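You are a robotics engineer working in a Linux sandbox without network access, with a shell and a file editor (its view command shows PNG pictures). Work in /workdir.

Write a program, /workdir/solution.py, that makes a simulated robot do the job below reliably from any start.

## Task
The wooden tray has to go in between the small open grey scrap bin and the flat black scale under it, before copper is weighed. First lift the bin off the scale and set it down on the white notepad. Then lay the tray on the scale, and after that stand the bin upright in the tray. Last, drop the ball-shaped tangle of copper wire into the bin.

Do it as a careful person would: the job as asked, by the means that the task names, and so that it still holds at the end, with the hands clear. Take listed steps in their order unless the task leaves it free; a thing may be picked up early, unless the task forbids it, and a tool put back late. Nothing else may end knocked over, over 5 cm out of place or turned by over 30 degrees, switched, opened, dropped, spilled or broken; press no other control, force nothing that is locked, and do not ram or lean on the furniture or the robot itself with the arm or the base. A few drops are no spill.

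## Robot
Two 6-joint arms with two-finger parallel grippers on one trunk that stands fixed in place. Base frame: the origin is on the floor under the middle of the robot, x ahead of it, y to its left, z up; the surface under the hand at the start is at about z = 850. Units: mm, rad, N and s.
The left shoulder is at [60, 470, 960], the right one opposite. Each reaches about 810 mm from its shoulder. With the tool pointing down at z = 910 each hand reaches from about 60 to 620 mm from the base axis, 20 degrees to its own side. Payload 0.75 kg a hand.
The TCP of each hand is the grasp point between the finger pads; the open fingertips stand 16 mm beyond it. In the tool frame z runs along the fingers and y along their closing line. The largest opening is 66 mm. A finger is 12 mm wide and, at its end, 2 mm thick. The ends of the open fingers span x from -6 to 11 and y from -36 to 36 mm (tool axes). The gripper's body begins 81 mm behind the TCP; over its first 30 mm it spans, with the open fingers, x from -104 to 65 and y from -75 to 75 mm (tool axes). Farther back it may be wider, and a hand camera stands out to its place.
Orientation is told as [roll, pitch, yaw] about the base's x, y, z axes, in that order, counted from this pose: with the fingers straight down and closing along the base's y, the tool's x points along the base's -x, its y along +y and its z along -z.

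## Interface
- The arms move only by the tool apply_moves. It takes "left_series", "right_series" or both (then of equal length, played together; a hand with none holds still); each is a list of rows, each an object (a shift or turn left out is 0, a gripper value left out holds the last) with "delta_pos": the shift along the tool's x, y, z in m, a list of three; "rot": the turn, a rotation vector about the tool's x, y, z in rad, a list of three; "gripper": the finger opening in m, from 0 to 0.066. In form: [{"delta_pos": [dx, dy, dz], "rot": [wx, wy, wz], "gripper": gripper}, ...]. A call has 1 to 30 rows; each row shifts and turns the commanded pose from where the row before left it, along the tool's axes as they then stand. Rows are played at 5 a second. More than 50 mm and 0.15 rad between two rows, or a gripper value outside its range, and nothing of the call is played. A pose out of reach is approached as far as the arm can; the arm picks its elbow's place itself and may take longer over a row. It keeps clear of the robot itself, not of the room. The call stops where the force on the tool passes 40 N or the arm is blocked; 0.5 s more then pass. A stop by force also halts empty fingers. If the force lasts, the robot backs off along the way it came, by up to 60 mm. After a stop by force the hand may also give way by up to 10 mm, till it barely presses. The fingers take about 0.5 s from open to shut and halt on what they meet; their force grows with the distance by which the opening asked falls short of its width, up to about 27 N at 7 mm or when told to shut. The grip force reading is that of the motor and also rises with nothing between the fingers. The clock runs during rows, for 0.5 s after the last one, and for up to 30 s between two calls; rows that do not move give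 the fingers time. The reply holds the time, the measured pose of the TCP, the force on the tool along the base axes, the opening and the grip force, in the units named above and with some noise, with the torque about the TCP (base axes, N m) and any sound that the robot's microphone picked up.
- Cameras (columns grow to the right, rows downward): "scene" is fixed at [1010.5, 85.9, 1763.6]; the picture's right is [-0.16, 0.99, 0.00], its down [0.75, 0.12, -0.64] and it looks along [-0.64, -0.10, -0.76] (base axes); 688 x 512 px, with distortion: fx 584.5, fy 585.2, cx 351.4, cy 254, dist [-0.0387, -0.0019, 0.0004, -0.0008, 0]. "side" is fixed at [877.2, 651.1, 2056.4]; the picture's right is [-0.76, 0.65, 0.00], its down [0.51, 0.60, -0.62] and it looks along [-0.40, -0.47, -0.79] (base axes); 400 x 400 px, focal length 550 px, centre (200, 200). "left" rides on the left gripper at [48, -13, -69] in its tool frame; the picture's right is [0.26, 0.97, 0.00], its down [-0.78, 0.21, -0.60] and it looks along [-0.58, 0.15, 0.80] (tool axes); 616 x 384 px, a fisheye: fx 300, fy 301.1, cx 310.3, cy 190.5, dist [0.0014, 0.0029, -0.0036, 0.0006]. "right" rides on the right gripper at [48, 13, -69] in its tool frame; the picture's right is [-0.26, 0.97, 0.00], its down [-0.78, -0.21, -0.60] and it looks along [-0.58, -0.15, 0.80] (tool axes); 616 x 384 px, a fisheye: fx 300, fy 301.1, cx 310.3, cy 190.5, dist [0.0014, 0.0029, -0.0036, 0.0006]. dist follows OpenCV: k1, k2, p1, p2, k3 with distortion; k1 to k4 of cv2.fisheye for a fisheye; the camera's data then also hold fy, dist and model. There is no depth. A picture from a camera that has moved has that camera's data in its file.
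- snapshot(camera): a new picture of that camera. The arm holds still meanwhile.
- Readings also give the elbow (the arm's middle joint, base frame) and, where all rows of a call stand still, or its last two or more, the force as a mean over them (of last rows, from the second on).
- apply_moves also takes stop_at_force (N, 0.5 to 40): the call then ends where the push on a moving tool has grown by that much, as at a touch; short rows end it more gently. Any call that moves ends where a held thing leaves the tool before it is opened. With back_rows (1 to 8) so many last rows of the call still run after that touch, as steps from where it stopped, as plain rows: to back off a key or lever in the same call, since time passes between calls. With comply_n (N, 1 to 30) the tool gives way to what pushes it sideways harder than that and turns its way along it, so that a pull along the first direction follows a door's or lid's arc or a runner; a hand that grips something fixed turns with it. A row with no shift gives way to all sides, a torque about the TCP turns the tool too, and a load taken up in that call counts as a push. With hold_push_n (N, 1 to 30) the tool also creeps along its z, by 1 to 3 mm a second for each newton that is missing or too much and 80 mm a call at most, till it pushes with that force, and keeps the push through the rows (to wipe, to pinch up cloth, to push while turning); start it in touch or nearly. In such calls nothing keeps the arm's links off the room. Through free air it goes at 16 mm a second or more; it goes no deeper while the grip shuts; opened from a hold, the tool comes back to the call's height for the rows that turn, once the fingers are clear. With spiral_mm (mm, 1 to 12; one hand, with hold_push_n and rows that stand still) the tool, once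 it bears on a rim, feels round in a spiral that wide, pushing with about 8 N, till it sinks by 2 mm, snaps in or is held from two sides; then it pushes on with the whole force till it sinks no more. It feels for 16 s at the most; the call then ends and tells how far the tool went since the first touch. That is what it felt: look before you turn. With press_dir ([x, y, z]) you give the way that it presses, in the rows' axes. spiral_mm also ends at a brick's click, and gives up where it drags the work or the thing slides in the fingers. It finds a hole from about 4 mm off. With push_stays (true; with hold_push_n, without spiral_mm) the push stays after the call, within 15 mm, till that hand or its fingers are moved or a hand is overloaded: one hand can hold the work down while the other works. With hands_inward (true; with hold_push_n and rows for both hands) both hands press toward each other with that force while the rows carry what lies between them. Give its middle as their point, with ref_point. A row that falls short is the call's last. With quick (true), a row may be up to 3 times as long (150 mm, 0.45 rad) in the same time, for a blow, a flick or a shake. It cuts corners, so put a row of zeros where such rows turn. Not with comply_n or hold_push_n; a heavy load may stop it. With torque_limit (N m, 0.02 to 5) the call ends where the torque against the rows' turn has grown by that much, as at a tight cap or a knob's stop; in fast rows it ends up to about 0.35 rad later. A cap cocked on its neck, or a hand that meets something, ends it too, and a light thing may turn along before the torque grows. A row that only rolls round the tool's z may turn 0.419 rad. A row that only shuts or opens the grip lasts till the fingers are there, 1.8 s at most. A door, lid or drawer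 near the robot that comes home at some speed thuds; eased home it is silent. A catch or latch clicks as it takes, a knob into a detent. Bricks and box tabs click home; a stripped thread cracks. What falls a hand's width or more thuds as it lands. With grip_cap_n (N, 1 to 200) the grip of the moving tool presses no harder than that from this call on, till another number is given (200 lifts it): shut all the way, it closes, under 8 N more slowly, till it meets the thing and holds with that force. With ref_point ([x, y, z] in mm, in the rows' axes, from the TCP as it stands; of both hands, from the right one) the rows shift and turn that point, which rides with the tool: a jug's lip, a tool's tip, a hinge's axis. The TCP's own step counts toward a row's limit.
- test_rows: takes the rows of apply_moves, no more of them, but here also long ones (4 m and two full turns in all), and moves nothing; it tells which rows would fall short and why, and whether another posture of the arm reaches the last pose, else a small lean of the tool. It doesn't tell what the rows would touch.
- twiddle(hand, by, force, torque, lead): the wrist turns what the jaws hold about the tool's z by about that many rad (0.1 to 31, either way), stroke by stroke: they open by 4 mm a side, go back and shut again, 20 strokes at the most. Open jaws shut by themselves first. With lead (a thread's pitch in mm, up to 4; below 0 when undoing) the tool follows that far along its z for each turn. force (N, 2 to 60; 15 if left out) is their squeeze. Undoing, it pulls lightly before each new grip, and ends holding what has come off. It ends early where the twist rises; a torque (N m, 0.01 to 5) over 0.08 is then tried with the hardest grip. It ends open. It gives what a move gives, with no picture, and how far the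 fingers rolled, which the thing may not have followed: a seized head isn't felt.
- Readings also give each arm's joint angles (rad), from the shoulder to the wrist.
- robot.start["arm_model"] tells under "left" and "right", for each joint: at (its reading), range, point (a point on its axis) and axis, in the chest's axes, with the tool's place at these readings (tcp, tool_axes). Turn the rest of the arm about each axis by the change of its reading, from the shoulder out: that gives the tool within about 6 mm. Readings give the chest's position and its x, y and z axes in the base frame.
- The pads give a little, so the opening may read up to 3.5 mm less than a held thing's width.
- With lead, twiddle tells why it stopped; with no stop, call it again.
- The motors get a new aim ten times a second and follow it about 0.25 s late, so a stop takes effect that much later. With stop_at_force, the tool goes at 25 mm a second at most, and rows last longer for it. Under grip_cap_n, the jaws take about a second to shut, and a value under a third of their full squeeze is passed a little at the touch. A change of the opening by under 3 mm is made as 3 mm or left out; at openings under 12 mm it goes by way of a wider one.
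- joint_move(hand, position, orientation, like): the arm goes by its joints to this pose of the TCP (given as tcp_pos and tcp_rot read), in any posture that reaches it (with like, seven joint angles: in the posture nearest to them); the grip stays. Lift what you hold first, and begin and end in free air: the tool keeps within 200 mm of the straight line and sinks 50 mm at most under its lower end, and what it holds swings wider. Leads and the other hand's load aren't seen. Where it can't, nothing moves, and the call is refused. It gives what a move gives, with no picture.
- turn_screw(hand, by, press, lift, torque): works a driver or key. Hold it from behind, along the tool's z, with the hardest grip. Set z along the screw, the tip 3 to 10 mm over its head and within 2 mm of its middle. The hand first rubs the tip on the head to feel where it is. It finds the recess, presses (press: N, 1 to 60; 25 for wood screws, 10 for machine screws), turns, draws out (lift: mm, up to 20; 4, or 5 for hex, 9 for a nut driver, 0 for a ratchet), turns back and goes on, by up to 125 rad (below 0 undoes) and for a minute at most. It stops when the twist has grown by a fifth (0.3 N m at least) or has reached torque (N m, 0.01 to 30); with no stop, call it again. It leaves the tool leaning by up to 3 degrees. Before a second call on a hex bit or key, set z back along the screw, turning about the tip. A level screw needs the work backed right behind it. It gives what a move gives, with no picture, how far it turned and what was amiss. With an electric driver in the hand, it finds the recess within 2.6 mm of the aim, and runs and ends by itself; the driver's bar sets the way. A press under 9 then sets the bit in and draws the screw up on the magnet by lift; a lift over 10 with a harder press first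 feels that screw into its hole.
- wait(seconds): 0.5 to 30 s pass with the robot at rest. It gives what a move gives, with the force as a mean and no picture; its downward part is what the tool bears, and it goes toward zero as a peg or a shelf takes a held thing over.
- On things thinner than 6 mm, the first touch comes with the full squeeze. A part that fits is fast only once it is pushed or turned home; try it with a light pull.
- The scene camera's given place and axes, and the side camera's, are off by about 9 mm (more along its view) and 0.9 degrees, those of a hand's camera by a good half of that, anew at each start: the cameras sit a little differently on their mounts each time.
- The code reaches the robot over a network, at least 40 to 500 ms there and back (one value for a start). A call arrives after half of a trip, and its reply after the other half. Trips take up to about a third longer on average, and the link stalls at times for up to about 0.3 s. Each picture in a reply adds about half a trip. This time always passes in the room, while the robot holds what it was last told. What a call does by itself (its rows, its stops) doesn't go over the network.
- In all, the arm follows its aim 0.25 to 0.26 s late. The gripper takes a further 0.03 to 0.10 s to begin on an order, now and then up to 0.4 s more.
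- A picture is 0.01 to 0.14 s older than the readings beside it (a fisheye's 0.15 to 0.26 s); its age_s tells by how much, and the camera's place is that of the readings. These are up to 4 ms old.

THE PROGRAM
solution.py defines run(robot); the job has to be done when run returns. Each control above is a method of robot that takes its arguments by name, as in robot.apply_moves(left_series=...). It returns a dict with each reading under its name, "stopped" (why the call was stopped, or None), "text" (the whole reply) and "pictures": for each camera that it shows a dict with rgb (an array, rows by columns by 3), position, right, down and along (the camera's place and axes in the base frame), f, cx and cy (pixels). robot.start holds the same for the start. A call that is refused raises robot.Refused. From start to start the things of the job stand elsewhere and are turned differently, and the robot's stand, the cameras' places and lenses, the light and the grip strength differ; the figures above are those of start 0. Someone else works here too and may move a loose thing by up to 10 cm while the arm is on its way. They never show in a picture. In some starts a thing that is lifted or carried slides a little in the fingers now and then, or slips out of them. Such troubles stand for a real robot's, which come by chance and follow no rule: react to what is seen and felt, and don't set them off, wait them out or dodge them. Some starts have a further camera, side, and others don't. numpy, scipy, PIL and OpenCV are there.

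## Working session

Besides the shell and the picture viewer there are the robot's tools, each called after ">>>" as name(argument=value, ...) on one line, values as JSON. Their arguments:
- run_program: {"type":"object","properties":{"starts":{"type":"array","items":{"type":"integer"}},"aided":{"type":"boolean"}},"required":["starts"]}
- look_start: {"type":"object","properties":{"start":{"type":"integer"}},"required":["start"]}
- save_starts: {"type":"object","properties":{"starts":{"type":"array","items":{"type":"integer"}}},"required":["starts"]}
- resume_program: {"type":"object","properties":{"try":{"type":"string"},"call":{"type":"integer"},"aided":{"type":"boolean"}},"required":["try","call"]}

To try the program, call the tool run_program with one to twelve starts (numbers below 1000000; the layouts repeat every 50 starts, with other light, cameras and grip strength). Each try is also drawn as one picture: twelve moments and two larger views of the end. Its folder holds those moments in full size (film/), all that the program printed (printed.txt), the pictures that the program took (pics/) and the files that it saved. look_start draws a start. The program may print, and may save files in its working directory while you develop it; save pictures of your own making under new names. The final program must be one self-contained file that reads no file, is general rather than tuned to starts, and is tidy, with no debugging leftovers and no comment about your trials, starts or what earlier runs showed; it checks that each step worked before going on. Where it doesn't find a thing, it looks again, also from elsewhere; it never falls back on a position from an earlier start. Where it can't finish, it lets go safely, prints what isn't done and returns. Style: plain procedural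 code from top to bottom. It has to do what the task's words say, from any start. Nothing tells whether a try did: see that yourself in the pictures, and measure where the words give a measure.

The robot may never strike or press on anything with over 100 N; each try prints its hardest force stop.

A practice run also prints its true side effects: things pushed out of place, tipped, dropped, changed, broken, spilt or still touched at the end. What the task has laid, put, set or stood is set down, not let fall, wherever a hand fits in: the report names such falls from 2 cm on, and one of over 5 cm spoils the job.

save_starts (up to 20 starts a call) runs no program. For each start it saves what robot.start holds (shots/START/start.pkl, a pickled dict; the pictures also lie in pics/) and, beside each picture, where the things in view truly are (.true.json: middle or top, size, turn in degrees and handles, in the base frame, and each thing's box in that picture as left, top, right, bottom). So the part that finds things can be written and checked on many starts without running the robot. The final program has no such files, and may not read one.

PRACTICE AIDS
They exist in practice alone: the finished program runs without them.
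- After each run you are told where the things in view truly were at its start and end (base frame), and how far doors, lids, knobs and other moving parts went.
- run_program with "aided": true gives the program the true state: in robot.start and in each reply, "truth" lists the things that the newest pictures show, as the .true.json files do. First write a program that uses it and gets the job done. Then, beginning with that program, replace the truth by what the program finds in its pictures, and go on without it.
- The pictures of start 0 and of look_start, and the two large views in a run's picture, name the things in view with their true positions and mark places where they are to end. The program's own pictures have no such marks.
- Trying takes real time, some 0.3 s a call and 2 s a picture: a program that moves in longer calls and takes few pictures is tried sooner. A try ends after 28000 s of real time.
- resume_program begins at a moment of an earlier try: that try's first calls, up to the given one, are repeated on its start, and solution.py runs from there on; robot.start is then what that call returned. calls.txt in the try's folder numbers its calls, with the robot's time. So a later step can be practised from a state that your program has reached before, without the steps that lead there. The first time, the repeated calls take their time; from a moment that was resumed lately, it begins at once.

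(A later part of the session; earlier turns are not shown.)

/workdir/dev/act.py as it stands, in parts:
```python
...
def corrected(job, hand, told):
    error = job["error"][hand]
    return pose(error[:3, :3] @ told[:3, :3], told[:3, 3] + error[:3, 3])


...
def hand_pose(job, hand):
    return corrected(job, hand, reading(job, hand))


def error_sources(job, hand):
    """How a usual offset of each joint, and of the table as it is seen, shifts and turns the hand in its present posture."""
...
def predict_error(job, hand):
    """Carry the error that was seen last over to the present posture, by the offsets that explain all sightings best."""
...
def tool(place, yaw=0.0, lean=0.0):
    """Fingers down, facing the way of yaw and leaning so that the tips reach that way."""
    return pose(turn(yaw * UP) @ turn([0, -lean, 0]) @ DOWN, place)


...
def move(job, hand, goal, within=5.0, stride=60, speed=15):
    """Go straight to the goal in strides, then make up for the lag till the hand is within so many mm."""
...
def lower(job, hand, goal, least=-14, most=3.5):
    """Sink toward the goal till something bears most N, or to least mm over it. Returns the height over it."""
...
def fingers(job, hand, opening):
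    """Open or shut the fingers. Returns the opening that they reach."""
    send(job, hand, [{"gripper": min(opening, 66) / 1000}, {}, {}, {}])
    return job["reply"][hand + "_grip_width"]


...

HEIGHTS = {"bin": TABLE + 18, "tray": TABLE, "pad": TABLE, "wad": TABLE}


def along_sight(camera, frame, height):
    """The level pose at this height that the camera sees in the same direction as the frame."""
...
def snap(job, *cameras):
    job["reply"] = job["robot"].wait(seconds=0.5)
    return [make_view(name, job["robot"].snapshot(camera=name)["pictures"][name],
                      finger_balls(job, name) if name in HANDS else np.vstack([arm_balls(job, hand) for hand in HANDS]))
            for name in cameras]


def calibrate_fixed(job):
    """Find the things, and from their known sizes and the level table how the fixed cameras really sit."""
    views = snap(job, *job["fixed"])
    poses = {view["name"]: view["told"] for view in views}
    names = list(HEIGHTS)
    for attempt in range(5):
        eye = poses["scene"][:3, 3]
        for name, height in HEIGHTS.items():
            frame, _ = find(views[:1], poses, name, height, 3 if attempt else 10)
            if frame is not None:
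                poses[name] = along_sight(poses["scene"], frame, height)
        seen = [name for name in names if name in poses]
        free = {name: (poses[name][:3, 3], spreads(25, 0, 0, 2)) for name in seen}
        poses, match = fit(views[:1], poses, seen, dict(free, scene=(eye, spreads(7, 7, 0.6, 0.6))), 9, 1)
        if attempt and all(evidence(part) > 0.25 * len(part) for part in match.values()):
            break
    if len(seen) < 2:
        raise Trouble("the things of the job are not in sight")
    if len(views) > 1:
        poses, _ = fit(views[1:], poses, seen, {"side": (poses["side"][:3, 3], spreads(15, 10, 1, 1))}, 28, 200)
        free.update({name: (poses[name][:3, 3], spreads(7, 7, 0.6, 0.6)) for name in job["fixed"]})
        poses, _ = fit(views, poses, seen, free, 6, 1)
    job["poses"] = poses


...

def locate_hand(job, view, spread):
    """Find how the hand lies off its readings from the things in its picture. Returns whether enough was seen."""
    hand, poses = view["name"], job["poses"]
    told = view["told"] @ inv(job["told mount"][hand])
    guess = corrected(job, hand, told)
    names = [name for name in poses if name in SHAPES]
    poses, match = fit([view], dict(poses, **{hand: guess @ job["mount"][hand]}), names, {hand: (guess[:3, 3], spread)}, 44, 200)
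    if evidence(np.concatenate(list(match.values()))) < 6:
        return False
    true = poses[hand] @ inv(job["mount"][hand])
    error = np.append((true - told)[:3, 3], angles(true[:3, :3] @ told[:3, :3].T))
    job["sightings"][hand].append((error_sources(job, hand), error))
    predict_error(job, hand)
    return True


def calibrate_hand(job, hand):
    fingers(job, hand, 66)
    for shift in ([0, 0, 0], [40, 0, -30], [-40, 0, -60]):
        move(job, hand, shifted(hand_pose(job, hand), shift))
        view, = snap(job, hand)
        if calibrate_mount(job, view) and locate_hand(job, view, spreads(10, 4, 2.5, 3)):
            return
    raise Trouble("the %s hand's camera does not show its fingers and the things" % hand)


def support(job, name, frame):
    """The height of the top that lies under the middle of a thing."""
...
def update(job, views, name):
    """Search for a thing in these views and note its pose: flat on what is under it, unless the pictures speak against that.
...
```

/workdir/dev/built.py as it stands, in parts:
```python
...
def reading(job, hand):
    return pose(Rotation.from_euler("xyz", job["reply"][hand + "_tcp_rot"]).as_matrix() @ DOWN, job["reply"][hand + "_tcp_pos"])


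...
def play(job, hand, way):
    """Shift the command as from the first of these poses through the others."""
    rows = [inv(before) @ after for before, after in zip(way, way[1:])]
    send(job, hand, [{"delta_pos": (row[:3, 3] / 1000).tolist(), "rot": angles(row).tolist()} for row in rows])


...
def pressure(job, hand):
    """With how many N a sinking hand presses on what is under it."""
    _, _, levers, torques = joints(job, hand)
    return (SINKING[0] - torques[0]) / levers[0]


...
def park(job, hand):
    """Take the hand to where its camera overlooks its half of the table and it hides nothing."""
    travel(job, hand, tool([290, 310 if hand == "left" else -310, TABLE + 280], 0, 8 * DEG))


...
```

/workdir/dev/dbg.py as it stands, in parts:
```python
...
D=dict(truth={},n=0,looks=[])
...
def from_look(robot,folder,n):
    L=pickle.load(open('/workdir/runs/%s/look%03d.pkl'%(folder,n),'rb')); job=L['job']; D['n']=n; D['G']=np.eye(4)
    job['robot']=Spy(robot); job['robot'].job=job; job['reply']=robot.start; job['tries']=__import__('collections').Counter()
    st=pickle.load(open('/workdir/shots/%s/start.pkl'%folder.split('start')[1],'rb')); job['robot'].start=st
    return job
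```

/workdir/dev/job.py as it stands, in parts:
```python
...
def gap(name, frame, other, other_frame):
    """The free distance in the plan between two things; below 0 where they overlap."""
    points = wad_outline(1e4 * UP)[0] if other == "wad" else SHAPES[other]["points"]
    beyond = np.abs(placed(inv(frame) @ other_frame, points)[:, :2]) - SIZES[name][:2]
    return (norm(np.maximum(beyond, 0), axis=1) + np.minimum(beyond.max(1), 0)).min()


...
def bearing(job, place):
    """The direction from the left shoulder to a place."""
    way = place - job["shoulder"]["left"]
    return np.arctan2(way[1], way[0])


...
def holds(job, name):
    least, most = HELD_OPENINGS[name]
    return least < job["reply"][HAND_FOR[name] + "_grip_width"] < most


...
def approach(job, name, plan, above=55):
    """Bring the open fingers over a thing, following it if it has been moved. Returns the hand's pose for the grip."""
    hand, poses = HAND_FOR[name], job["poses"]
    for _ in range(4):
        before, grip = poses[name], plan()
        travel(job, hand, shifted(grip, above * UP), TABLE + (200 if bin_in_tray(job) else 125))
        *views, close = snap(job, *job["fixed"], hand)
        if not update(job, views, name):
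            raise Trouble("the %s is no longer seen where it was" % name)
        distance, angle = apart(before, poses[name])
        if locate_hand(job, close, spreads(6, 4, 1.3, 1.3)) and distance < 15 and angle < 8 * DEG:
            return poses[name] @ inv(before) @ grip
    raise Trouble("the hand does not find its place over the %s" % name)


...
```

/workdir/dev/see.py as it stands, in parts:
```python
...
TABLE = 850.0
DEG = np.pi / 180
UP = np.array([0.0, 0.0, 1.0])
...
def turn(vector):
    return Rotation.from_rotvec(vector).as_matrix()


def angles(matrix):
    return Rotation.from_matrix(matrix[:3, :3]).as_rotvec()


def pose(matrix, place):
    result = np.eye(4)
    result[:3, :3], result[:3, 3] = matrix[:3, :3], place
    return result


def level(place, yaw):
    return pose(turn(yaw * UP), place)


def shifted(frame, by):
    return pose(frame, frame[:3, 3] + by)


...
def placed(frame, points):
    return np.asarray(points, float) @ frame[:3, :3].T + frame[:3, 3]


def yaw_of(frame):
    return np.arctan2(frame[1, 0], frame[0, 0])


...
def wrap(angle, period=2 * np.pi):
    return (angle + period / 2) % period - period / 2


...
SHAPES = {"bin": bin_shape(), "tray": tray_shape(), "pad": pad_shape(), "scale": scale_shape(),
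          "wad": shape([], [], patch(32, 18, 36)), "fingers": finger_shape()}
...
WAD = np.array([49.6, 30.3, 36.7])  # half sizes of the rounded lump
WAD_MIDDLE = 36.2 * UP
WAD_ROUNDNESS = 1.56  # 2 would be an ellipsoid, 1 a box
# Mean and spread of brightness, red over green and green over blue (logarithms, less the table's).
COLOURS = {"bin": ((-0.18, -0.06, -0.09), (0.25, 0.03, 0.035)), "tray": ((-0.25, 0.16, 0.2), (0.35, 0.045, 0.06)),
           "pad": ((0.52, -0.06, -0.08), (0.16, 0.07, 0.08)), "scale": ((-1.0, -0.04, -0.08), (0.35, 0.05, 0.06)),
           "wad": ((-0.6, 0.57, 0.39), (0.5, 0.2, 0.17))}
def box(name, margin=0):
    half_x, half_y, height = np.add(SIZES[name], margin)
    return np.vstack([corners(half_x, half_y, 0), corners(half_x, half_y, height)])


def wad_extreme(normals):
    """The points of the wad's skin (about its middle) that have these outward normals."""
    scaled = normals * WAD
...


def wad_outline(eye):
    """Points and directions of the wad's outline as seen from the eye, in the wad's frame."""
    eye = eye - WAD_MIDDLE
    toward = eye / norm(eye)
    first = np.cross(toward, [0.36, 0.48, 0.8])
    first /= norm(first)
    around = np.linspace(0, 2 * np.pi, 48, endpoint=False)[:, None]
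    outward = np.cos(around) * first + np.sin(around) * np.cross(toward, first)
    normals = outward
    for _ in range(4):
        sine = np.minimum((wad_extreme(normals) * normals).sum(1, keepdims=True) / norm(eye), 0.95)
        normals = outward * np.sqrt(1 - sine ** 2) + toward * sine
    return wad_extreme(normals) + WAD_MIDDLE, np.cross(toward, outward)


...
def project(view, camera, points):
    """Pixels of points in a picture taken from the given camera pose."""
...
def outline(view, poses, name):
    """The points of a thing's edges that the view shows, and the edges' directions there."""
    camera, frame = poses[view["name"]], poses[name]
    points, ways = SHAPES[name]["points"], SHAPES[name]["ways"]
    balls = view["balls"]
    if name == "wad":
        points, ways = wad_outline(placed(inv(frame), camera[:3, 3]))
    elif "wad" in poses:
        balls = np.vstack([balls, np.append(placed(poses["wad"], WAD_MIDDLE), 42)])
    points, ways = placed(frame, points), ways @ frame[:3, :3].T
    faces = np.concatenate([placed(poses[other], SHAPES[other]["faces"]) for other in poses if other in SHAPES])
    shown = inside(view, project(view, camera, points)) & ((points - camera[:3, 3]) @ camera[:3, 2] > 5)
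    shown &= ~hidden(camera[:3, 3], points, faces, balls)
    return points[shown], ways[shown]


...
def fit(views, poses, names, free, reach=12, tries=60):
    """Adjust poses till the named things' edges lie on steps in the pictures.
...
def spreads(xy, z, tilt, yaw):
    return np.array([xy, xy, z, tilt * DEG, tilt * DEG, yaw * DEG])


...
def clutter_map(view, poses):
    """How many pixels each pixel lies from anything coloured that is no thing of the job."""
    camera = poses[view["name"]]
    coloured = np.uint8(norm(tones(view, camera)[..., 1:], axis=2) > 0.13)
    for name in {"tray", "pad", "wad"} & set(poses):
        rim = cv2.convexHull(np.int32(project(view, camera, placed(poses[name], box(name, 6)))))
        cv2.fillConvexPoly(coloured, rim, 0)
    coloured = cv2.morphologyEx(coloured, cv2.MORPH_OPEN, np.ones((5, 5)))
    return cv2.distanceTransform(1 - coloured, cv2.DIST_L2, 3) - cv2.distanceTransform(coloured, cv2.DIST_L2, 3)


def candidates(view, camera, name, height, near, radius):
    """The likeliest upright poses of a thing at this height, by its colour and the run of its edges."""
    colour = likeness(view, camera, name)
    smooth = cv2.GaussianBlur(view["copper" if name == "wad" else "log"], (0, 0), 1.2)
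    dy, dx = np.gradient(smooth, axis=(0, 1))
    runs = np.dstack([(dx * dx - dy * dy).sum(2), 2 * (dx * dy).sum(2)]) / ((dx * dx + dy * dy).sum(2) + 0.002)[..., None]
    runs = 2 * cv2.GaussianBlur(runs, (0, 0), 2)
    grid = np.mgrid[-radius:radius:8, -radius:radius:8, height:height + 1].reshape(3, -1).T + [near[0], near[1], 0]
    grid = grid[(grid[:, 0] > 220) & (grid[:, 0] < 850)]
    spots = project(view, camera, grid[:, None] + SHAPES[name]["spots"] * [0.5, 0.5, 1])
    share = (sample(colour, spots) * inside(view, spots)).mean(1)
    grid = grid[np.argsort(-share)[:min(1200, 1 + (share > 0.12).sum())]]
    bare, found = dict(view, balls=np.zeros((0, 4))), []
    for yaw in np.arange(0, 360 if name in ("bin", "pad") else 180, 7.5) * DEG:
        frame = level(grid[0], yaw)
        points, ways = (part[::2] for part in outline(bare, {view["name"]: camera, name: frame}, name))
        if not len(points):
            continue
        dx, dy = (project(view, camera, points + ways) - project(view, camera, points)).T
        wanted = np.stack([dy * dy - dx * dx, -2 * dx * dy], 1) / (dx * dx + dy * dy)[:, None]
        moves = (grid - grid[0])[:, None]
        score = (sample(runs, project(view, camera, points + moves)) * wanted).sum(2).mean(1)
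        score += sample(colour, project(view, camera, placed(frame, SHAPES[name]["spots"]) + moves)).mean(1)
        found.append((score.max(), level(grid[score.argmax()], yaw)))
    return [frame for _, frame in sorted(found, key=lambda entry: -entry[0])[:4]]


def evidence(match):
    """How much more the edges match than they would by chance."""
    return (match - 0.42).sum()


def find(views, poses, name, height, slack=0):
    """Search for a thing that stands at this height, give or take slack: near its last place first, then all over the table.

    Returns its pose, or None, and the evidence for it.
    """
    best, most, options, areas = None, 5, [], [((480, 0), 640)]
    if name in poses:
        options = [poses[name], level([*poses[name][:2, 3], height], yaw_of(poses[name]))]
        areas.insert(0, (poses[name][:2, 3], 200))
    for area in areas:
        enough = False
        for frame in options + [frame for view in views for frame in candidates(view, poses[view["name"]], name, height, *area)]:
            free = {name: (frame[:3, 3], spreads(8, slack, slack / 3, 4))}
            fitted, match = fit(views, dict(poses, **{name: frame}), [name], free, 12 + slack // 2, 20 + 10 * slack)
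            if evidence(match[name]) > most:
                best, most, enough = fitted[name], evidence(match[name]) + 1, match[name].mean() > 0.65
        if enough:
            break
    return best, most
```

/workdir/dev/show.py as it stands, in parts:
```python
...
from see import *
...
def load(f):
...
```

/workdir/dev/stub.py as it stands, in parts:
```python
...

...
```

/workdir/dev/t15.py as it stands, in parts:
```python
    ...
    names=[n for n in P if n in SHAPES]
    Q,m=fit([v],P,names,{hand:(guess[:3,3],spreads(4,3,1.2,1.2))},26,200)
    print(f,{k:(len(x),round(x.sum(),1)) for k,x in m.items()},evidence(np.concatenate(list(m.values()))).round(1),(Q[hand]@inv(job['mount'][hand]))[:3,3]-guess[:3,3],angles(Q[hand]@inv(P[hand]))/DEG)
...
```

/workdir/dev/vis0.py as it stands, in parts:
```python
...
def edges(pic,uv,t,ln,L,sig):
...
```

View /workdir/dev/a.jpg

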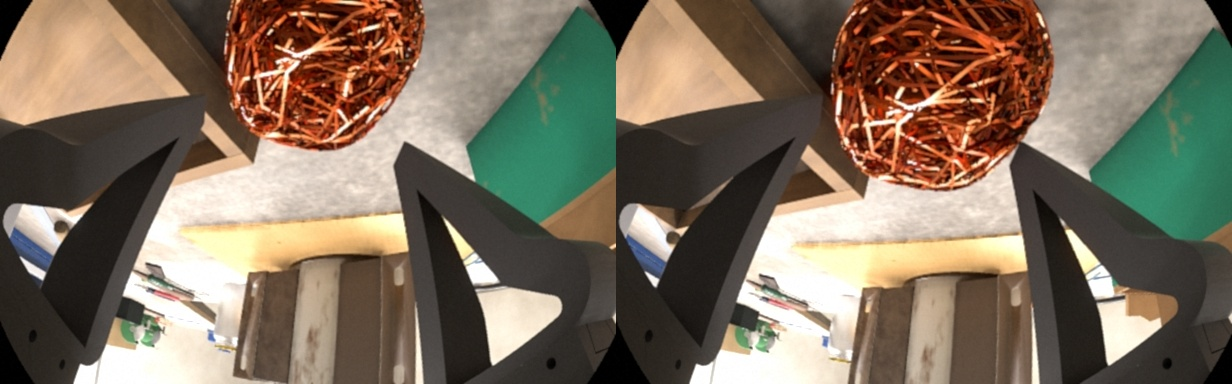

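```bash
cd /workdir/dev; python3 - <<'E'
s=open('see.py').read()
s=s.replace('''WAD_MIDDLE = 36.2 * UP
WAD_ROUNDNESS = 1.56  # 2 would be an ellipsoid, 1 a box
''','''WAD_ROUNDNESS = 1.56  # 2 would be an ellipsoid, 1 a box
# The lump's pose in the wad's level frame: upright, on its side and on its end.
LIES = [level(36.2 * UP, 0), pose(turn([np.pi / 2, 0, 0]), 30.3 * UP), pose(turn([0, np.pi / 2, 0]), 48.5 * UP)]
''')
a=s.index('def wad_outline'); b=s.index('    toward = eye / norm(eye)')
s=s[:a]+'''def wad_outline(eye, lie):
    """Points and directions of the wad's outline as seen from the eye, in the wad's frame."""
    eye = placed(inv(lie), eye)
'''+s[b:]
s=s.replace("return wad_extreme(normals) + WAD_MIDDLE, np.cross(toward, outward)","return placed(lie, wad_extreme(normals)), np.cross(toward, outward) @ lie[:3, :3].T")
s=s.replace("wad_outline(placed(inv(frame), camera[:3, 3]))",'wad_outline(placed(inv(frame), camera[:3, 3]), poses["lie"])')
s=s.replace('''np.append(placed(poses["wad"], WAD_MIDDLE), 42)''','''np.append((poses["wad"] @ poses["lie"])[:3, 3], 42)''')
s=s.replace('''def candidates(view, camera, name, height, near, radius):
    """The likeliest upright poses of a thing at this height, by its colour and the run of its edges."""
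    colour''','''def candidates(view, poses, name, height, near, radius):
    """The likeliest upright poses of a thing at this height, by its colour and the run of its edges."""
    camera = poses[view["name"]]
    colour''')
s=s.replace('''outline(bare, {view["name"]: camera, name: frame}, name))''','''outline(bare, {view["name"]: camera, "lie": poses["lie"], name: frame}, name))''')
s=s.replace('candidates(view, poses[view["name"]], name, height, *area)','candidates(view, poses, name, height, *area)')
open('see.py','w').write(s)
s=open('act.py').read()
s=s.replace('''    poses = {view["name"]: view["told"] for view in views}
''','''    poses = dict({view["name"]: view["told"] for view in views}, lie=LIES[0])
''')
open('act.py','w').write(s)
E
cat > t23.py <<'E'
from show import *
import glob,time
for f in sys.argv[1:]:
    s,n=f.split(':'); L,V=load('/workdir/runs/%s/look%03d.pkl'%(s,int(n))); job=L['job']; P=job['poses']; t=L['truth']['wad']
    o='%s T%s %s:'%(f,t['tilt'],t['centre'][2])
    for views in ([V[0]],[v for v in V if v['name'] in('scene','side')]):
        for lie in LIES:
            fr,ev=find(views,dict(P,lie=lie),'wad',850)
            o+=' %.1f'%ev
        o+=' |'
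    if V[-1]['name']=='left':
        v=V[-1]; told=v['told']@inv(job['told mount']['left']); g=act.corrected(job,'left',told)
        for lie in LIES:
            fr,ev=find(V[:-1],dict(P,lie=lie),'wad',850)
            if fr is None: o+=' -'; continue
            Q=dict(P,lie=lie,wad=fr,left=g@job['mount']['left'])
            R,m=fit([v],Q,[n for n in Q if n in SHAPES],{'left':(g[:3,3],spreads(6,4,1.3,1.3))},44,200)
            o+=' %.1f(%d) %s'%(evidence(m['wad']),len(m['wad']),((R['left']@inv(job['mount']['left']))-g)[:3,3].round())
    print(o)
E
python3 t23.py 025_start13:209 025_start13:218 025_start13:241 027_start13:219 027_start13:227 025_start13:7 025_start13:96 025_start2:247 025_start2:6 025_start18:6 025_start11:7; ls ../runs/025_start2/look* | tr '\n' ' ' | sed 's/[^ ]*look//g'
```

```text
025_start13:209 T90 880.0: 9.7 12.8 6.4 | 7.1 30.4 5.0 |
025_start13:218 T90 880.0: 10.8 11.7 5.0 | 9.6 23.2 8.0 | -7.2(30) [ 3. -2. -0.] 5.3(26) [ 3. -4.  0.] -10.4(34) [ 2. -1.  1.]
025_start13:241 T90 880.0: 10.3 12.4 6.5 | 6.6 30.8 5.0 |
027_start13:219 T90 880.0: 10.4 9.8 6.1 | 7.0 21.1 7.1 | -9.3(29) [ 2. -2. -2.] 5.2(26) [ 3. -4.  1.] -9.4(34) [7. 3. 1.]
027_start13:227 T90 880.0: 6.2 6.7 6.6 | 5.0 15.1 6.0 | - 5.5(30) [ 2. -0.  4.] -13.9(43) [5. 5. 3.]
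006.pkl 009.pkl 012.pkl 015.pkl 023.pkl 037.pkl 044.pkl 056.pkl 063.pkl 075.pkl 080.pkl 086.pkl 096.pkl 106.pkl 109.pkl 118.pkl 132.pkl 136.pkl 152.pkl 161.pkl 176.pkl 180.pkl 187.pkl 194.pkl 203.pkl 214.pkl 224.pkl 247.pkl 256.pkl 276.pkl 283.pkl 296.pkl 305.pkl 318.pkl 327.pkl 333.pkl 346.pkl 352.pkl 360.pkl 374.pkl 385.pkl 410.pkl Traceback (most recent call last):
  File "/workdir/dev/t23.py", line 8, in <module>
    fr,ev=find(views,dict(P,lie=lie),'wad',850)
          ~~~~^^^^^^^^^^^^^^^^^^^^^^^^^^^^^^^^^
  File "/workdir/dev/see.py", line 387, in find
    for frame in options + [frame for view in views for frame in candidates(view, poses, name, height, *area)]:
                                                                 ~~~~~~~~~~^^^^^^^^^^^^^^^^^^^^^^^^^^^^^^^^^^
  File "/workdir/dev/see.py", line 345, in candidates
    camera = poses[view["name"]]
             ~~~~~^^^^^^^^^^^^^^
KeyError: 'scene'
```

```bash
cd /workdir/dev; python3 - <<'E'
s=open('see.py').read()
s=s.replace('''        rim = cv2.convexHull(np.int32(project(view, camera, placed(poses[name], box(name, 6)))))
''','''        frame = poses[name] @ poses["lie"] @ inv(LIES[0]) if name == "wad" else poses[name]
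        rim = cv2.convexHull(np.int32(project(view, camera, placed(frame, box(name, 6)))))
''')
open('see.py','w').write(s)
s=open('act.py').read()
a=s.index('def locate_hand'); b=s.index('def calibrate_hand')
s=s[:a]+'''def fit_hand(job, view, poses, spread):
    """The hand's pose by its readings, its true pose by the things in its picture, and the evidence for that."""
    hand = view["name"]
    told = view["told"] @ inv(job["told mount"][hand])
    guess = corrected(job, hand, told)
    names = [name for name in poses if name in SHAPES]
    poses, match = fit([view], dict(poses, **{hand: guess @ job["mount"][hand]}), names, {hand: (guess[:3, 3], spread)}, 44, 200)
    return told, poses[hand] @ inv(job["mount"][hand]), evidence(np.concatenate(list(match.values())))


def locate_hand(job, view, spread=NEAR):
    """Note how the hand lies off its readings. Returns whether its picture showed enough for that."""
    told, true, score = fit_hand(job, view, job["poses"], spread)
    if score < 4:
        return False
    error = np.append((true - told)[:3, 3], angles(true[:3, :3] @ told[:3, :3].T))
    job["sightings"][view["name"]].append((error_sources(job, view["name"]), error))
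    predict_error(job, view["name"])
    return True


'''+s[b:]
s=s.replace('''"wad": TABLE}

''','''"wad": TABLE}
NEAR = spreads(6, 4, 1.3, 1.3)  # how far a calibrated hand may lie from where it is expected

''',1)
s+='''

def see_lie(job, views, close=None):
    """Tell whether the wad lies upright, on its side or on its end, with the help of a close view from the hand if there is one."""
    scores = []
    for lie in LIES:
        poses = dict(job["poses"], lie=lie)
        poses["wad"], score = find(views, poses, "wad", support(job, "wad", poses["wad"]))
        if close is not None:
            score += -50 if poses["wad"] is None else fit_hand(job, close, poses, NEAR)[2]
        scores.append(score + (lie is job["poses"]["lie"]))
    job["poses"]["lie"] = LIES[np.argmax(scores)]
'''
open('act.py','w').write(s)
s=open('job.py').read()
s=s.replace('wad_outline(1e4 * UP)[0]','wad_outline(1e4 * UP, LIES[0])[0]')
s=s.replace(', spreads(6, 4, 1.3, 1.3))',')')
open('job.py','w').write(s)
s=open('dbg.py').read()
s=s.replace("    st=pickle.load(open('/workdir/shots","    job['poses'].setdefault('lie',LIES[0])\n    st=pickle.load(open('/workdir/shots")
open('dbg.py','w').write(s)
E
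cd ..; cat > solution.py <<'E'
import sys; sys.path.insert(0,'/workdir/dev')
from stub import *
from job import *
def tr(job):
    v=snap(job,'scene','side','left'); t=dbg.D['truth']['wad']; print(t['centre'],t['yaw'],t['tilt'],job['reply']['left_grip_width'],hand_pose(job,'left')[:3,3].round()); return v
def run(robot):
    job=dbg.from_look(robot,'025_start13',209); P=job['poses']; P['lie']=LIES[1]
    fingers(job,'left',66)
    update(job,snap(job,'scene','side'),'wad')
    for back in (0,22):
        plan=lambda: level(P['wad'][:3,3],bearing(job,P['wad'][:3,3])+wrap(yaw_of(P['wad'])-bearing(job,P['wad'][:3,3]),np.pi))@tool([-back,0,30],0,(20 if back==0 else 40)*DEG)
        grip=approach(job,'wad',plan,60); move(job,'left',shifted(grip,55*UP),2); locate_hand(job,tr(job)[-1]); move(job,'left',shifted(grip,52*UP),2)
        print('lower',lower(job,'left',grip,0,8)); tr(job)
        print(fingers(job,'left',0)); tr(job)
        now=hand_pose(job,'left')
        move(job,'left',shifted(now,25*UP),4,40,10); tr(job)
        if holds(job,'wad'):
            move(job,'left',shifted(now,[-50,80,40]),4,40,10); tr(job); move(job,'left',shifted(now,10*UP),4,40,10); lower(job,'left',now)
        fingers(job,'left',66)
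E
```

```text
(no output)
```

>>> resume_program(try="025_start13", call=209, aided=true)

```text
start 13: the program ran to its end; ended at 337 s after 76 calls; force stops 0; side effects: none; picture: runs/028_start13/film.png
truly, at the start (base frame, mm): parts bin middle [460.0, -10.0, 931.0], turned 90.0 degrees; notepad middle [381.0, -249.0, 854.0], turned -172.0 degrees; wooden tray middle [400.0, 323.0, 865.0], turned 98.0 degrees; kitchen scale pan top [458.0, -10.0, 868.0], turned -90.0 degrees; wooden tray top [400.0, 323.0, 858.0], turned 98.0 degrees; tangled copper wad middle [628.0, 108.0, 886.0], turned 5.0 degrees; parts bin top [460.0, -10.0, 873.0], turned 90.0 degrees; kitchen scale middle [440.0, -10.0, 859.0], turned -90.0 degrees; steel rule middle [624.0, -514.0, 851.0], turned 122.0 degrees
truly, at the end (base frame, mm): parts bin middle [382.0, -249.0, 920.0], turned 71.0 degrees; notepad middle [381.0, -249.0, 854.0], turned -172.0 degrees; wooden tray middle [471.0, -39.0, 883.0], turned 84.0 degrees; kitchen scale pan top [458.0, -10.0, 868.0], turned -90.0 degrees; wooden tray top [471.0, -39.0, 876.0], turned 84.0 degrees; tangled copper wad middle [557.0, 126.0, 880.0], turned 163.0 degrees; parts bin top [382.0, -249.0, 862.0], turned 71.0 degrees; kitchen scale middle [440.0, -10.0, 859.0], turned -90.0 degrees; copper wire hank middle [622.0, 290.0, 858.0], turned 42.0 degrees; spliced lead middle [600.0, -70.0, 853.0], turned 102.0 degrees; green scrap carton middle [674.0, 354.0, 915.0], turned 51.0 degrees; copper wire hank middle [673.0, 334.0, 858.0], turned 51.0 degrees; kitchen scale tare button middle [354.0, -65.0, 869.0], slid to -0.0 (shut 0.0, open 2.0); small red pliers middle [780.0, 297.0, 855.0],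 turned -124.0 degrees; copper wire hank middle [701.0, 397.0, 858.0], turned 60.0 degrees; small red pliers handle middle [797.0, 294.0, 855.0], turned to 0.0 degrees (shut 0.0, open 32.0)
truly, parts that move: kitchen scale tare button slides from 0 (shut) to 2 (open) mm: -0 at the start, -0 to -0 on the way, -0 at the end; small red pliers handle turns from 0 (shut) to 32 (open) degrees: 0 at the start, 0 to 0 on the way, 0 at the end
[532.0, 153.0, 880.0] -39.0 90 66.0 [535. 145. 936.]
lower 40.82804002400553
[534.0, 151.0, 880.0] -38.0 90 66.0 [533. 147. 922.]
0.0
[537.0, 137.0, 881.0] -21.0 90 0.0 [536. 147. 929.]
[537.0, 137.0, 881.0] -22.0 90 0.0 [536. 145. 956.]
[537.0, 137.0, 881.0] -22.0 90 66.0 [519. 138. 933.]
lower 30.132042957940257
[544.0, 135.0, 880.0] 158.0 90 66.0 [519. 137. 908.]
0.0
[557.0, 126.0, 880.0] 163.0 90 0.0 [519. 138. 910.]
[557.0, 126.0, 880.0] 163.0 90 0.0 [519. 137. 935.]
```

```bash
cd /workdir; grep -E '< hand|< update|lower' runs/028_start13/dbg.txt | cut -c1-150; grep -A6 '> lower' runs/028_start13/dbg.txt | cut -c1-130; python3 - <<'E'
import cv2,glob,numpy as np
f=sorted(glob.glob('/workdir/runs/028_start13/pics/*left.png')); print([x[-12:-9] for x in f])
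im=[cv2.imread(x) for x in f[-10:]]
cv2.imwrite('/workdir/dev/a.jpg',np.vstack([np.hstack([im[2],im[3]]),np.hstack([im[7],im[8]])]))
E
```

```text
< update True  | wad [534.7 145.1 886. ] y143.2 t0.0 (e [ 2.7 -7.9  6. ] -88 T90)
< update True  | wad [534.9 144.9 886. ] y143.3 t0.0 (e [ 2.9 -8.1  6. ] -88 T90)
< hand left True [ 6.3 -7.4  1.5] [ 0.5 -0.1 -3.4] by [ 2.7 -4.6  0.3]
< hand left True [ 5.2 -7.6  3.3] [ 1.  -0.7 -3. ] by [-1.3 -0.   1.3]
> lower left [534.9 144.9 880. ] 0 8
< lower 40.82804002400553
< update True  | wad [539.9 129.7 886. ] y157.8 t0.0 (e [ 2.9 -7.3  5. ] 90 T90)
< hand left True [ 5.8 -3.6  2.7] [ 3.4 -0.9 -0.7] by [-1.8  1.2 -0.7]
< update True  | wad [540.  129.6 886. ] y158.0 t0.0 (e [ 3.  -7.4  5. ] -90 T90)
< hand left True [ 6.9 -3.8  1.2] [ 4.4  0.3 -1.6] by [ 1.4 -1.1 -0.3]
< hand left True [ 5.2 -3.6 -0. ] [ 6.2 -1.2 -3.3] by [-1.8 -0.  -1.1]
> lower left [519.6 137.8 880. ] 0 8
< lower 30.132042957940257
> lower left [534.9 144.9 880. ] 0 8
  #229 t291.4 l n5 [529.5 153.8 917.7] [ -1.5 -19.9 -33.4] cmd [ -4.6   3.  -17.4] miss [-0.1  1.3  0.4] p2.5 g66.0/0 F[ 5 -2  8]
  #230 t293.1 l n5 [531.5 152.4 917.4] [ -1.5 -20.7 -33.3] cmd [ -0.   -1.3 -12. ] miss [ 2.  -0.1 11.7] p10.7 g66.0/0 F[ 3 -1 17]
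  #231 t293.9 l n1 [528.  154.5 918.6] [ -1.5 -18.9 -33.4] cmd [ 0.  0. 20.] miss [ -3.5   2.1 -18.8] p0.1 g66.0/0 F[-17  13  -2]
< lower 40.82804002400553
  snap 235 scene side left
> fingers left 0
--
> lower left [519.6 137.8 880. ] 0 8
  #267 t322.2 l n5 [512.8 139.8 920.9] [ -8.  -40.9 -13.6] cmd [ -2.4   0.8 -32.9] miss [-1.6 -1.7  0.3] p0.8 g66.0/0 F[ 3 -2  6]
  #268 t323.9 l n5 [513.8 139.7 910.9] [ -8.1 -40.9 -13.7] cmd [  1.4   1.5 -12. ] miss [-0.4 -1.6  2. ] p1.0 g66.0/0 F[ 1 -2  6]
  #269 t325.5 l n5 [516.9 138.7 910. ] [ -9.3 -42.  -13.2] cmd [  0.2   1.4 -12. ] miss [ 2.9 -2.4 11.1] p8.3 g66.0/0 F[-2  0 15]
  #270 t326.3 l n1 [513.4 139.9 908.4] [ -9.3 -39.9 -12.7] cmd [ 0.   0.  19.3] miss [ -3.5   1.2 -20.9] p-4.0 g66.0/1 F[-2  1 -2]
< lower 30.132042957940257
  snap 274 scene side left
['257', '262', '271', '276', '281', '288', '293', '298', '310', '315', '320']
```

View /workdir/dev/a.jpg

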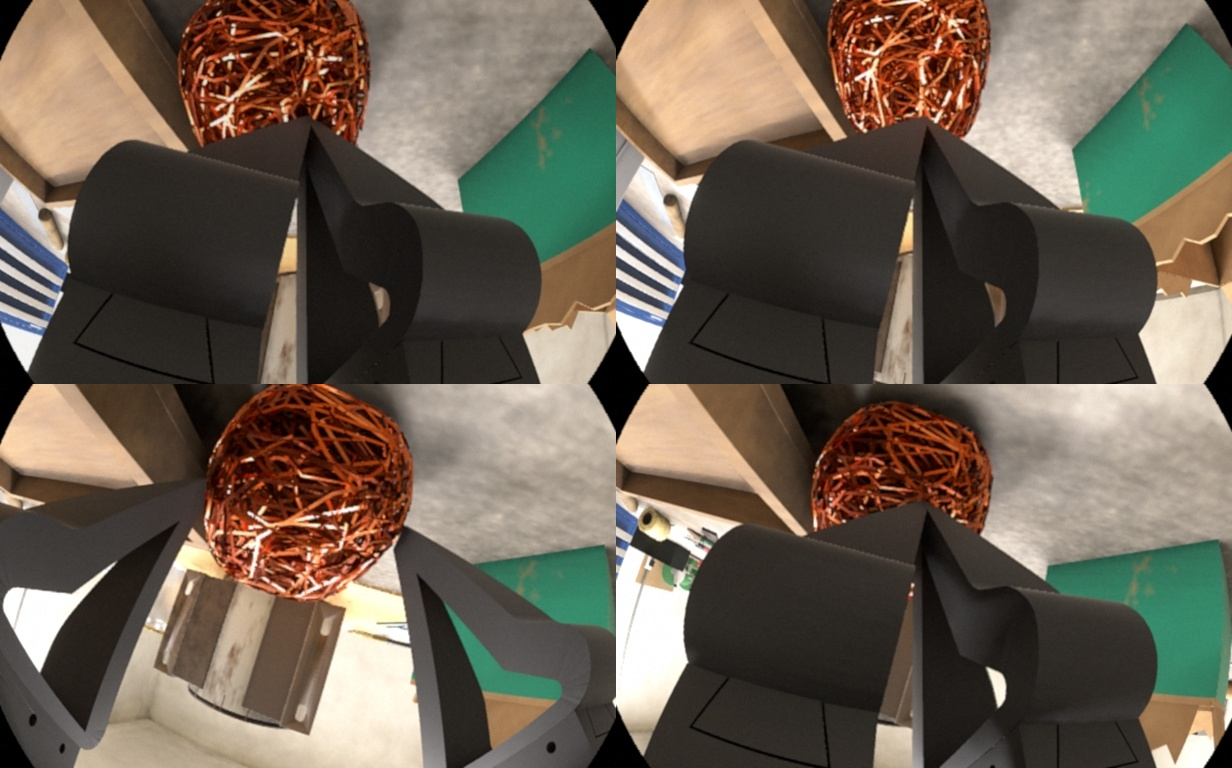

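```bash
cd /workdir; cat > solution.py <<'E'
import sys; sys.path.insert(0,'/workdir/dev')
from stub import *
from job import *
def tr(job):
    v=snap(job,'scene'); t=dbg.D['truth']['wad']; print(t['centre'],t['yaw'],t['tilt'],hand_pose(job,'left')[:3,3].round(),round(pressure(job,'left'))); return v
def run(robot):
    job=dbg.from_look(robot,'025_start13',209); P=job['poses']; P['lie']=LIES[1]
    fingers(job,'left',66)
    update(job,snap(job,'scene','side'),'wad')
    way=np.array([0.6,0.8,0])
    plan=lambda: tool(P['wad'][:3,3]+61*UP-12*way,bearing(job,P['wad'][:3,3]),30*DEG)@level([-3,0,-16],0)
    grip=approach(job,'wad',plan,25); fingers(job,'left',0); move(job,'left',shifted(grip,14*UP),2)
    print('lower',lower(job,'left',grip,-8)); tr(job)
    for k in range(4):
        now=reading(job,'left'); play(job,'left',[now]+[shifted(now,way*s-(6 if k==0 else 0)*UP) for s in np.linspace(0,20,4)]); tr(job)
    move(job,'left',shifted(hand_pose(job,'left'),50*UP)); tr(job)
E
```

```text
(no output)
```

>>> resume_program(try="025_start13", call=209, aided=true)

```text
start 13: the program crashed; ended at 291 s after 24 calls; force stops 0; side effects: none; picture: runs/029_start13/film.png
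truly, at the start (base frame, mm): parts bin middle [460.0, -10.0, 931.0], turned 90.0 degrees; notepad middle [381.0, -249.0, 854.0], turned -172.0 degrees; wooden tray middle [400.0, 323.0, 865.0], turned 98.0 degrees; kitchen scale pan top [458.0, -10.0, 868.0], turned -90.0 degrees; wooden tray top [400.0, 323.0, 858.0], turned 98.0 degrees; tangled copper wad middle [628.0, 108.0, 886.0], turned 5.0 degrees; parts bin top [460.0, -10.0, 873.0], turned 90.0 degrees; kitchen scale middle [440.0, -10.0, 859.0], turned -90.0 degrees; steel rule middle [624.0, -514.0, 851.0], turned 122.0 degrees
truly, at the end (base frame, mm): parts bin middle [382.0, -249.0, 920.0], turned 71.0 degrees; notepad middle [381.0, -249.0, 854.0], turned -172.0 degrees; wooden tray middle [468.0, -28.0, 883.0], turned 90.0 degrees; kitchen scale pan top [458.0, -10.0, 868.0], turned -90.0 degrees; wooden tray top [468.0, -28.0, 876.0], turned 90.0 degrees; tangled copper wad middle [532.0, 153.0, 880.0], turned -39.0 degrees; parts bin top [382.0, -249.0, 862.0], turned 71.0 degrees; kitchen scale middle [440.0, -10.0, 859.0], turned -90.0 degrees; copper wire hank middle [622.0, 290.0, 858.0], turned 42.0 degrees; spliced lead middle [600.0, -70.0, 853.0], turned 102.0 degrees; green scrap carton middle [674.0, 354.0, 915.0], turned 51.0 degrees; copper wire hank middle [673.0, 334.0, 858.0], turned 51.0 degrees; kitchen scale tare button middle [354.0, -65.0, 869.0], slid to -0.0 (shut 0.0, open 2.0); small red pliers middle [780.0, 297.0, 855.0], turned -124.0 degrees; copper wire hank middle [701.0, 397.0, 858.0], turned 60.0 degrees; small red pliers handle middle [797.0, 294.0, 855.0], turned to 0.0 degrees (shut 0.0, open 32.0)
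truly, parts that move: kitchen scale tare button slides from 0 (shut) to 2 (open) mm: -0 at the start, -0 to -0 on the way, -0 at the end; small red pliers handle turns from 0 (shut) to 32 (open) degrees: 0 at the start, 0 to 0 on the way, 0 at the end
Traceback (most recent call last):
  File "solution.py", line 12, in run
    grip=approach(job,'wad',plan,25); fingers(job,'left',0); move(job,'left',shifted(grip,14*UP),2)
  File "/workdir/dev/job.py", line 224, in approach
    raise Trouble("the hand does not find its place over the %s" % name)
act.Trouble: the hand does not find its place over the wad
```

```bash
cd /workdir/dev; ls ../runs/029_start13/look* ../runs/028_start13/look* | tr '\n' ' ' | sed 's/..\/runs\///g'; sed -i 's/spreads(4,3,1.2,1.2))},26,200/act.NEAR)},44,200/' t15.py; python3 t15.py 029_start13:221 029_start13:225 028_start13:222 028_start13:260 2>&1 | tail -5
```

```text
028_start13/look213.pkl 028_start13/look221.pkl 028_start13/look226.pkl 028_start13/look235.pkl 028_start13/look240.pkl 028_start13/look245.pkl 028_start13/look252.pkl 028_start13/look257.pkl 028_start13/look262.pkl 028_start13/look274.pkl 028_start13/look279.pkl 028_start13/look284.pkl 029_start13/look213.pkl 029_start13/look221.pkl 029_start13/look225.pkl 029_start13/look229.pkl 029_start13/look233.pkl                           ~~~~^^^^^^^^^^^^^^^^^^^^^^^^^^^^^^^^^^^^^^^^^^^^
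  File "/workdir/dev/show.py", line 6, in load
    L=pickle.load(open(f,'rb')); V=[]
                  ~~~~^^^^^^^^
FileNotFoundError: [Errno 2] No such file or directory: '/workdir/runs/028_start13/look222.pkl'
```

```bash
cd /workdir/dev; python3 t15.py 029_start13:221 028_start13:221 028_start13:257 028_start13:274 2>&1 | tail -5
```

```text
029_start13:221 {'bin': (0, np.float64(0.0)), 'tray': (21, np.float64(4.8)), 'pad': (0, np.float64(0.0)), 'wad': (26, np.float64(15.6)), 'scale': (0, np.float64(0.0))} 0.6 [ 3.07417193 -2.13627825  0.55295013] [-1.08414971 -1.44068911  2.15869912]
028_start13:221 {'bin': (0, np.float64(0.0)), 'tray': (18, np.float64(7.7)), 'pad': (0, np.float64(0.0)), 'wad': (26, np.float64(17.5)), 'scale': (0, np.float64(0.0))} 6.8 [ 2.79708234 -4.32179015  0.32454549] [ 1.7802095  -1.83421755 -1.72112261]
028_start13:257 {'bin': (0, np.float64(0.0)), 'tray': (29, np.float64(10.2)), 'pad': (0, np.float64(0.0)), 'wad': (27, np.float64(17.9)), 'scale': (0, np.float64(0.0))} 4.6 [ 1.27063576 -0.93887003 -0.28042322] [ 0.55902799  0.67079359 -0.98587519]
028_start13:274 {'bin': (0, np.float64(0.0)), 'tray': (14, np.float64(4.4)), 'pad': (0, np.float64(0.0)), 'wad': (40, np.float64(21.5)), 'scale': (0, np.float64(0.0))} 3.2 [-7.10286305  4.44696123  3.10932105] [0.14594495 0.30651493 1.04705115]
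```

View /workdir/dev/a.jpg

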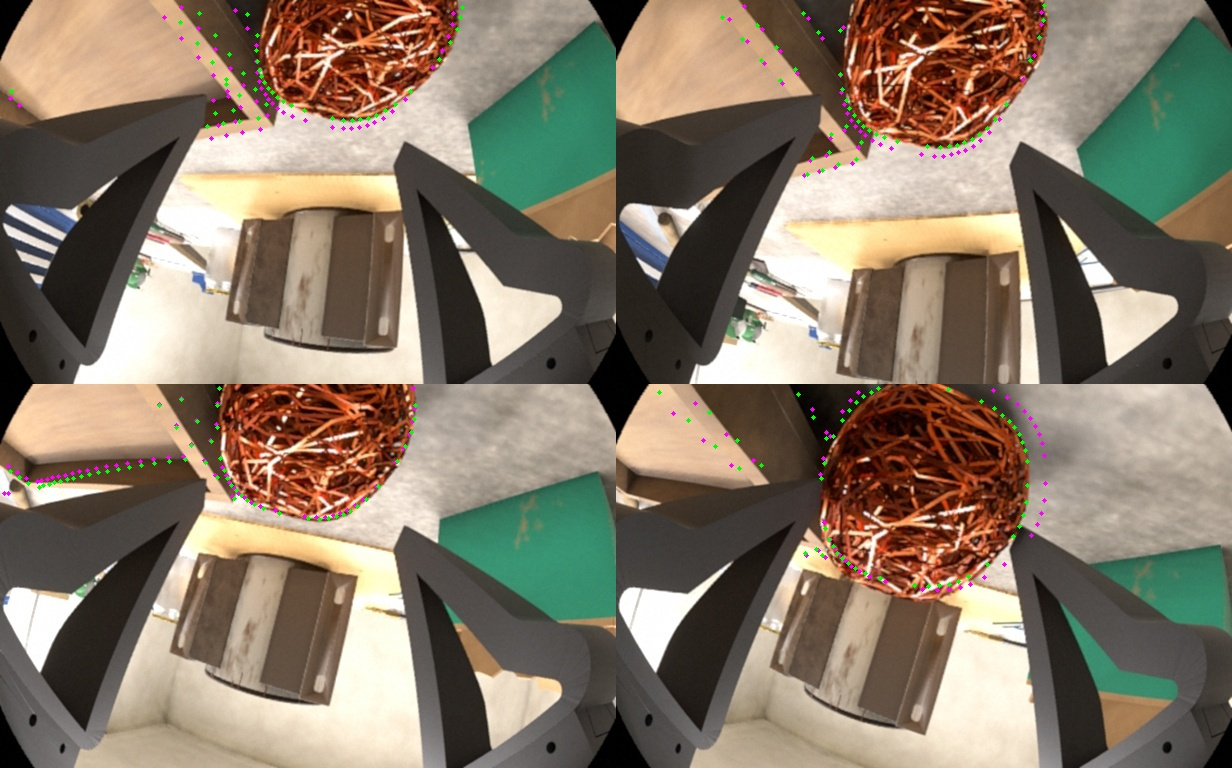

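```bash
cd /workdir/dev; python3 - <<'E'
s=open('act.py').read()
s=s.replace('''evidence(np.concatenate(list(match.values())))


def locate''','''sum(max(0, evidence(part)) for part in match.values())


def locate''').replace("if score < 4:","if score < 3:").replace('''-50 if poses["wad"] is None else fit_hand(job, close, poses, NEAR)[2]''','''0 if poses["wad"] is None else 2 * fit_hand(job, close, poses, NEAR)[2]''')
open('act.py','w').write(s)
E
```

```text
(no output)
```

>>> resume_program(try="025_start13", call=209, aided=true)

```text
start 13: the program ran to its end; ended at 308 s after 35 calls; force stops 0; side effects: none; picture: runs/030_start13/film.png
truly, at the start (base frame, mm): parts bin middle [460.0, -10.0, 931.0], turned 90.0 degrees; notepad middle [381.0, -249.0, 854.0], turned -172.0 degrees; wooden tray middle [400.0, 323.0, 865.0], turned 98.0 degrees; kitchen scale pan top [458.0, -10.0, 868.0], turned -90.0 degrees; wooden tray top [400.0, 323.0, 858.0], turned 98.0 degrees; tangled copper wad middle [628.0, 108.0, 886.0], turned 5.0 degrees; parts bin top [460.0, -10.0, 873.0], turned 90.0 degrees; kitchen scale middle [440.0, -10.0, 859.0], turned -90.0 degrees; steel rule middle [624.0, -514.0, 851.0], turned 122.0 degrees
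truly, at the end (base frame, mm): parts bin middle [382.0, -249.0, 920.0], turned 71.0 degrees; notepad middle [381.0, -249.0, 854.0], turned -172.0 degrees; wooden tray middle [468.0, -28.0, 883.0], turned 90.0 degrees; kitchen scale pan top [458.0, -10.0, 868.0], turned -90.0 degrees; wooden tray top [468.0, -28.0, 876.0], turned 90.0 degrees; tangled copper wad middle [566.0, 183.0, 880.0], turned 129.0 degrees; parts bin top [382.0, -249.0, 862.0], turned 71.0 degrees; copper wire hank middle [622.0, 290.0, 858.0], turned 42.0 degrees; green scrap carton middle [674.0, 354.0, 915.0], turned 51.0 degrees; copper wire hank middle [673.0, 334.0, 858.0], turned 51.0 degrees; copper wire hank middle [701.0, 397.0, 858.0], turned 60.0 degrees; small red pliers middle [780.0, 297.0, 855.0], turned -124.0 degrees; small red pliers handle middle [797.0, 294.0, 855.0], turned to 0.0 degrees (shut 0.0, open 32.0); kitchen scale middle [440.0, -10.0, 859.0], turned -90.0 degrees; spliced lead middle [600.0, -70.0, 853.0], turned 102.0 degrees; kitchen scale tare button middle [354.0, -65.0, 869.0], slid to -0.0 (shut 0.0, open 2.0)
truly, parts that move: kitchen scale tare button slides from 0 (shut) to 2 (open) mm: -0 at the start, -0 to -0 on the way, -0 at the end; small red pliers handle turns from 0 (shut) to 32 (open) degrees: 0 at the start, 0 to 0 on the way, 0 at the end
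lower 3.5227897001568635
[533.0, 152.0, 880.0] -38.0 90 [523. 139. 930.] -1
[542.0, 161.0, 880.0] -41.0 90 [534. 152. 930.] 4
[555.0, 174.0, 880.0] -46.0 90 [545. 169. 929.] 2
[566.0, 183.0, 880.0] 129.0 90 [558. 187. 925.] 0
[566.0, 183.0, 880.0] 129.0 90 [570. 203. 926.] 0
[566.0, 183.0, 880.0] 129.0 90 [570. 202. 974.] -10
```

```bash
cd /workdir; cat > solution.py <<'E'
import sys; sys.path.insert(0,'/workdir/dev')
from stub import *
from job import *
def tr(job):
    v=snap(job,'scene'); t=dbg.D['truth']['wad']; print(t['centre'],t['yaw'],t['tilt'],hand_pose(job,'left')[:3,3].round(),round(pressure(job,'left'))); return v
def run(robot):
    job=dbg.from_look(robot,'025_start13',209); P=job['poses']; P['lie']=LIES[1]
    fingers(job,'left',66)
    update(job,snap(job,'scene','side'),'wad')
    plan=lambda: tool(P['wad'][:3,3]+61*UP,bearing(job,P['wad'][:3,3]),20*DEG)@level([-3,0,-16],0)
    grip=approach(job,'wad',plan,25); fingers(job,'left',30); move(job,'left',shifted(grip,14*UP),2)
    print('lower',lower(job,'left',grip,-8)); tr(job)
    now=reading(job,'left'); way=np.array([420,290,850])-P['wad'][:3,3]
    play(job,'left',[now]+[shifted(now,way*s-6*UP) for s in np.linspace(0,1,20)]); tr(job)
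    move(job,'left',shifted(hand_pose(job,'left'),50*UP)); tr(job)
    P['wad']=shifted(P['wad'],way); park(job,'left'); update(job,snap(job,'scene','side'),'wad')
    w=level(P['wad'][:3,3],bearing(job,P['wad'][:3,3])+wrap(yaw_of(P['wad'])-bearing(job,P['wad'][:3,3]),np.pi)+np.pi/2)
    g=w@tool([-55,0,7],0,40*DEG)@level([0,0,-16],0)
    fingers(job,'left',66)
    g=approach(job,'wad',lambda:g,70); fingers(job,'left',20); print(lower(job,'left',g,0)); tr(job)
    d=w[:3,0]
    move(job,'left',shifted(g,24*d),3,20,5); tr(job)
    for k in (1,2,3): move(job,'left',shifted(g,(24+16*k)*d+15*k*UP),8,30,5); tr(job)
    move(job,'left',shifted(hand_pose(job,'left'),50*UP-20*d)); tr(job)
E
```

```text
(no output)
```

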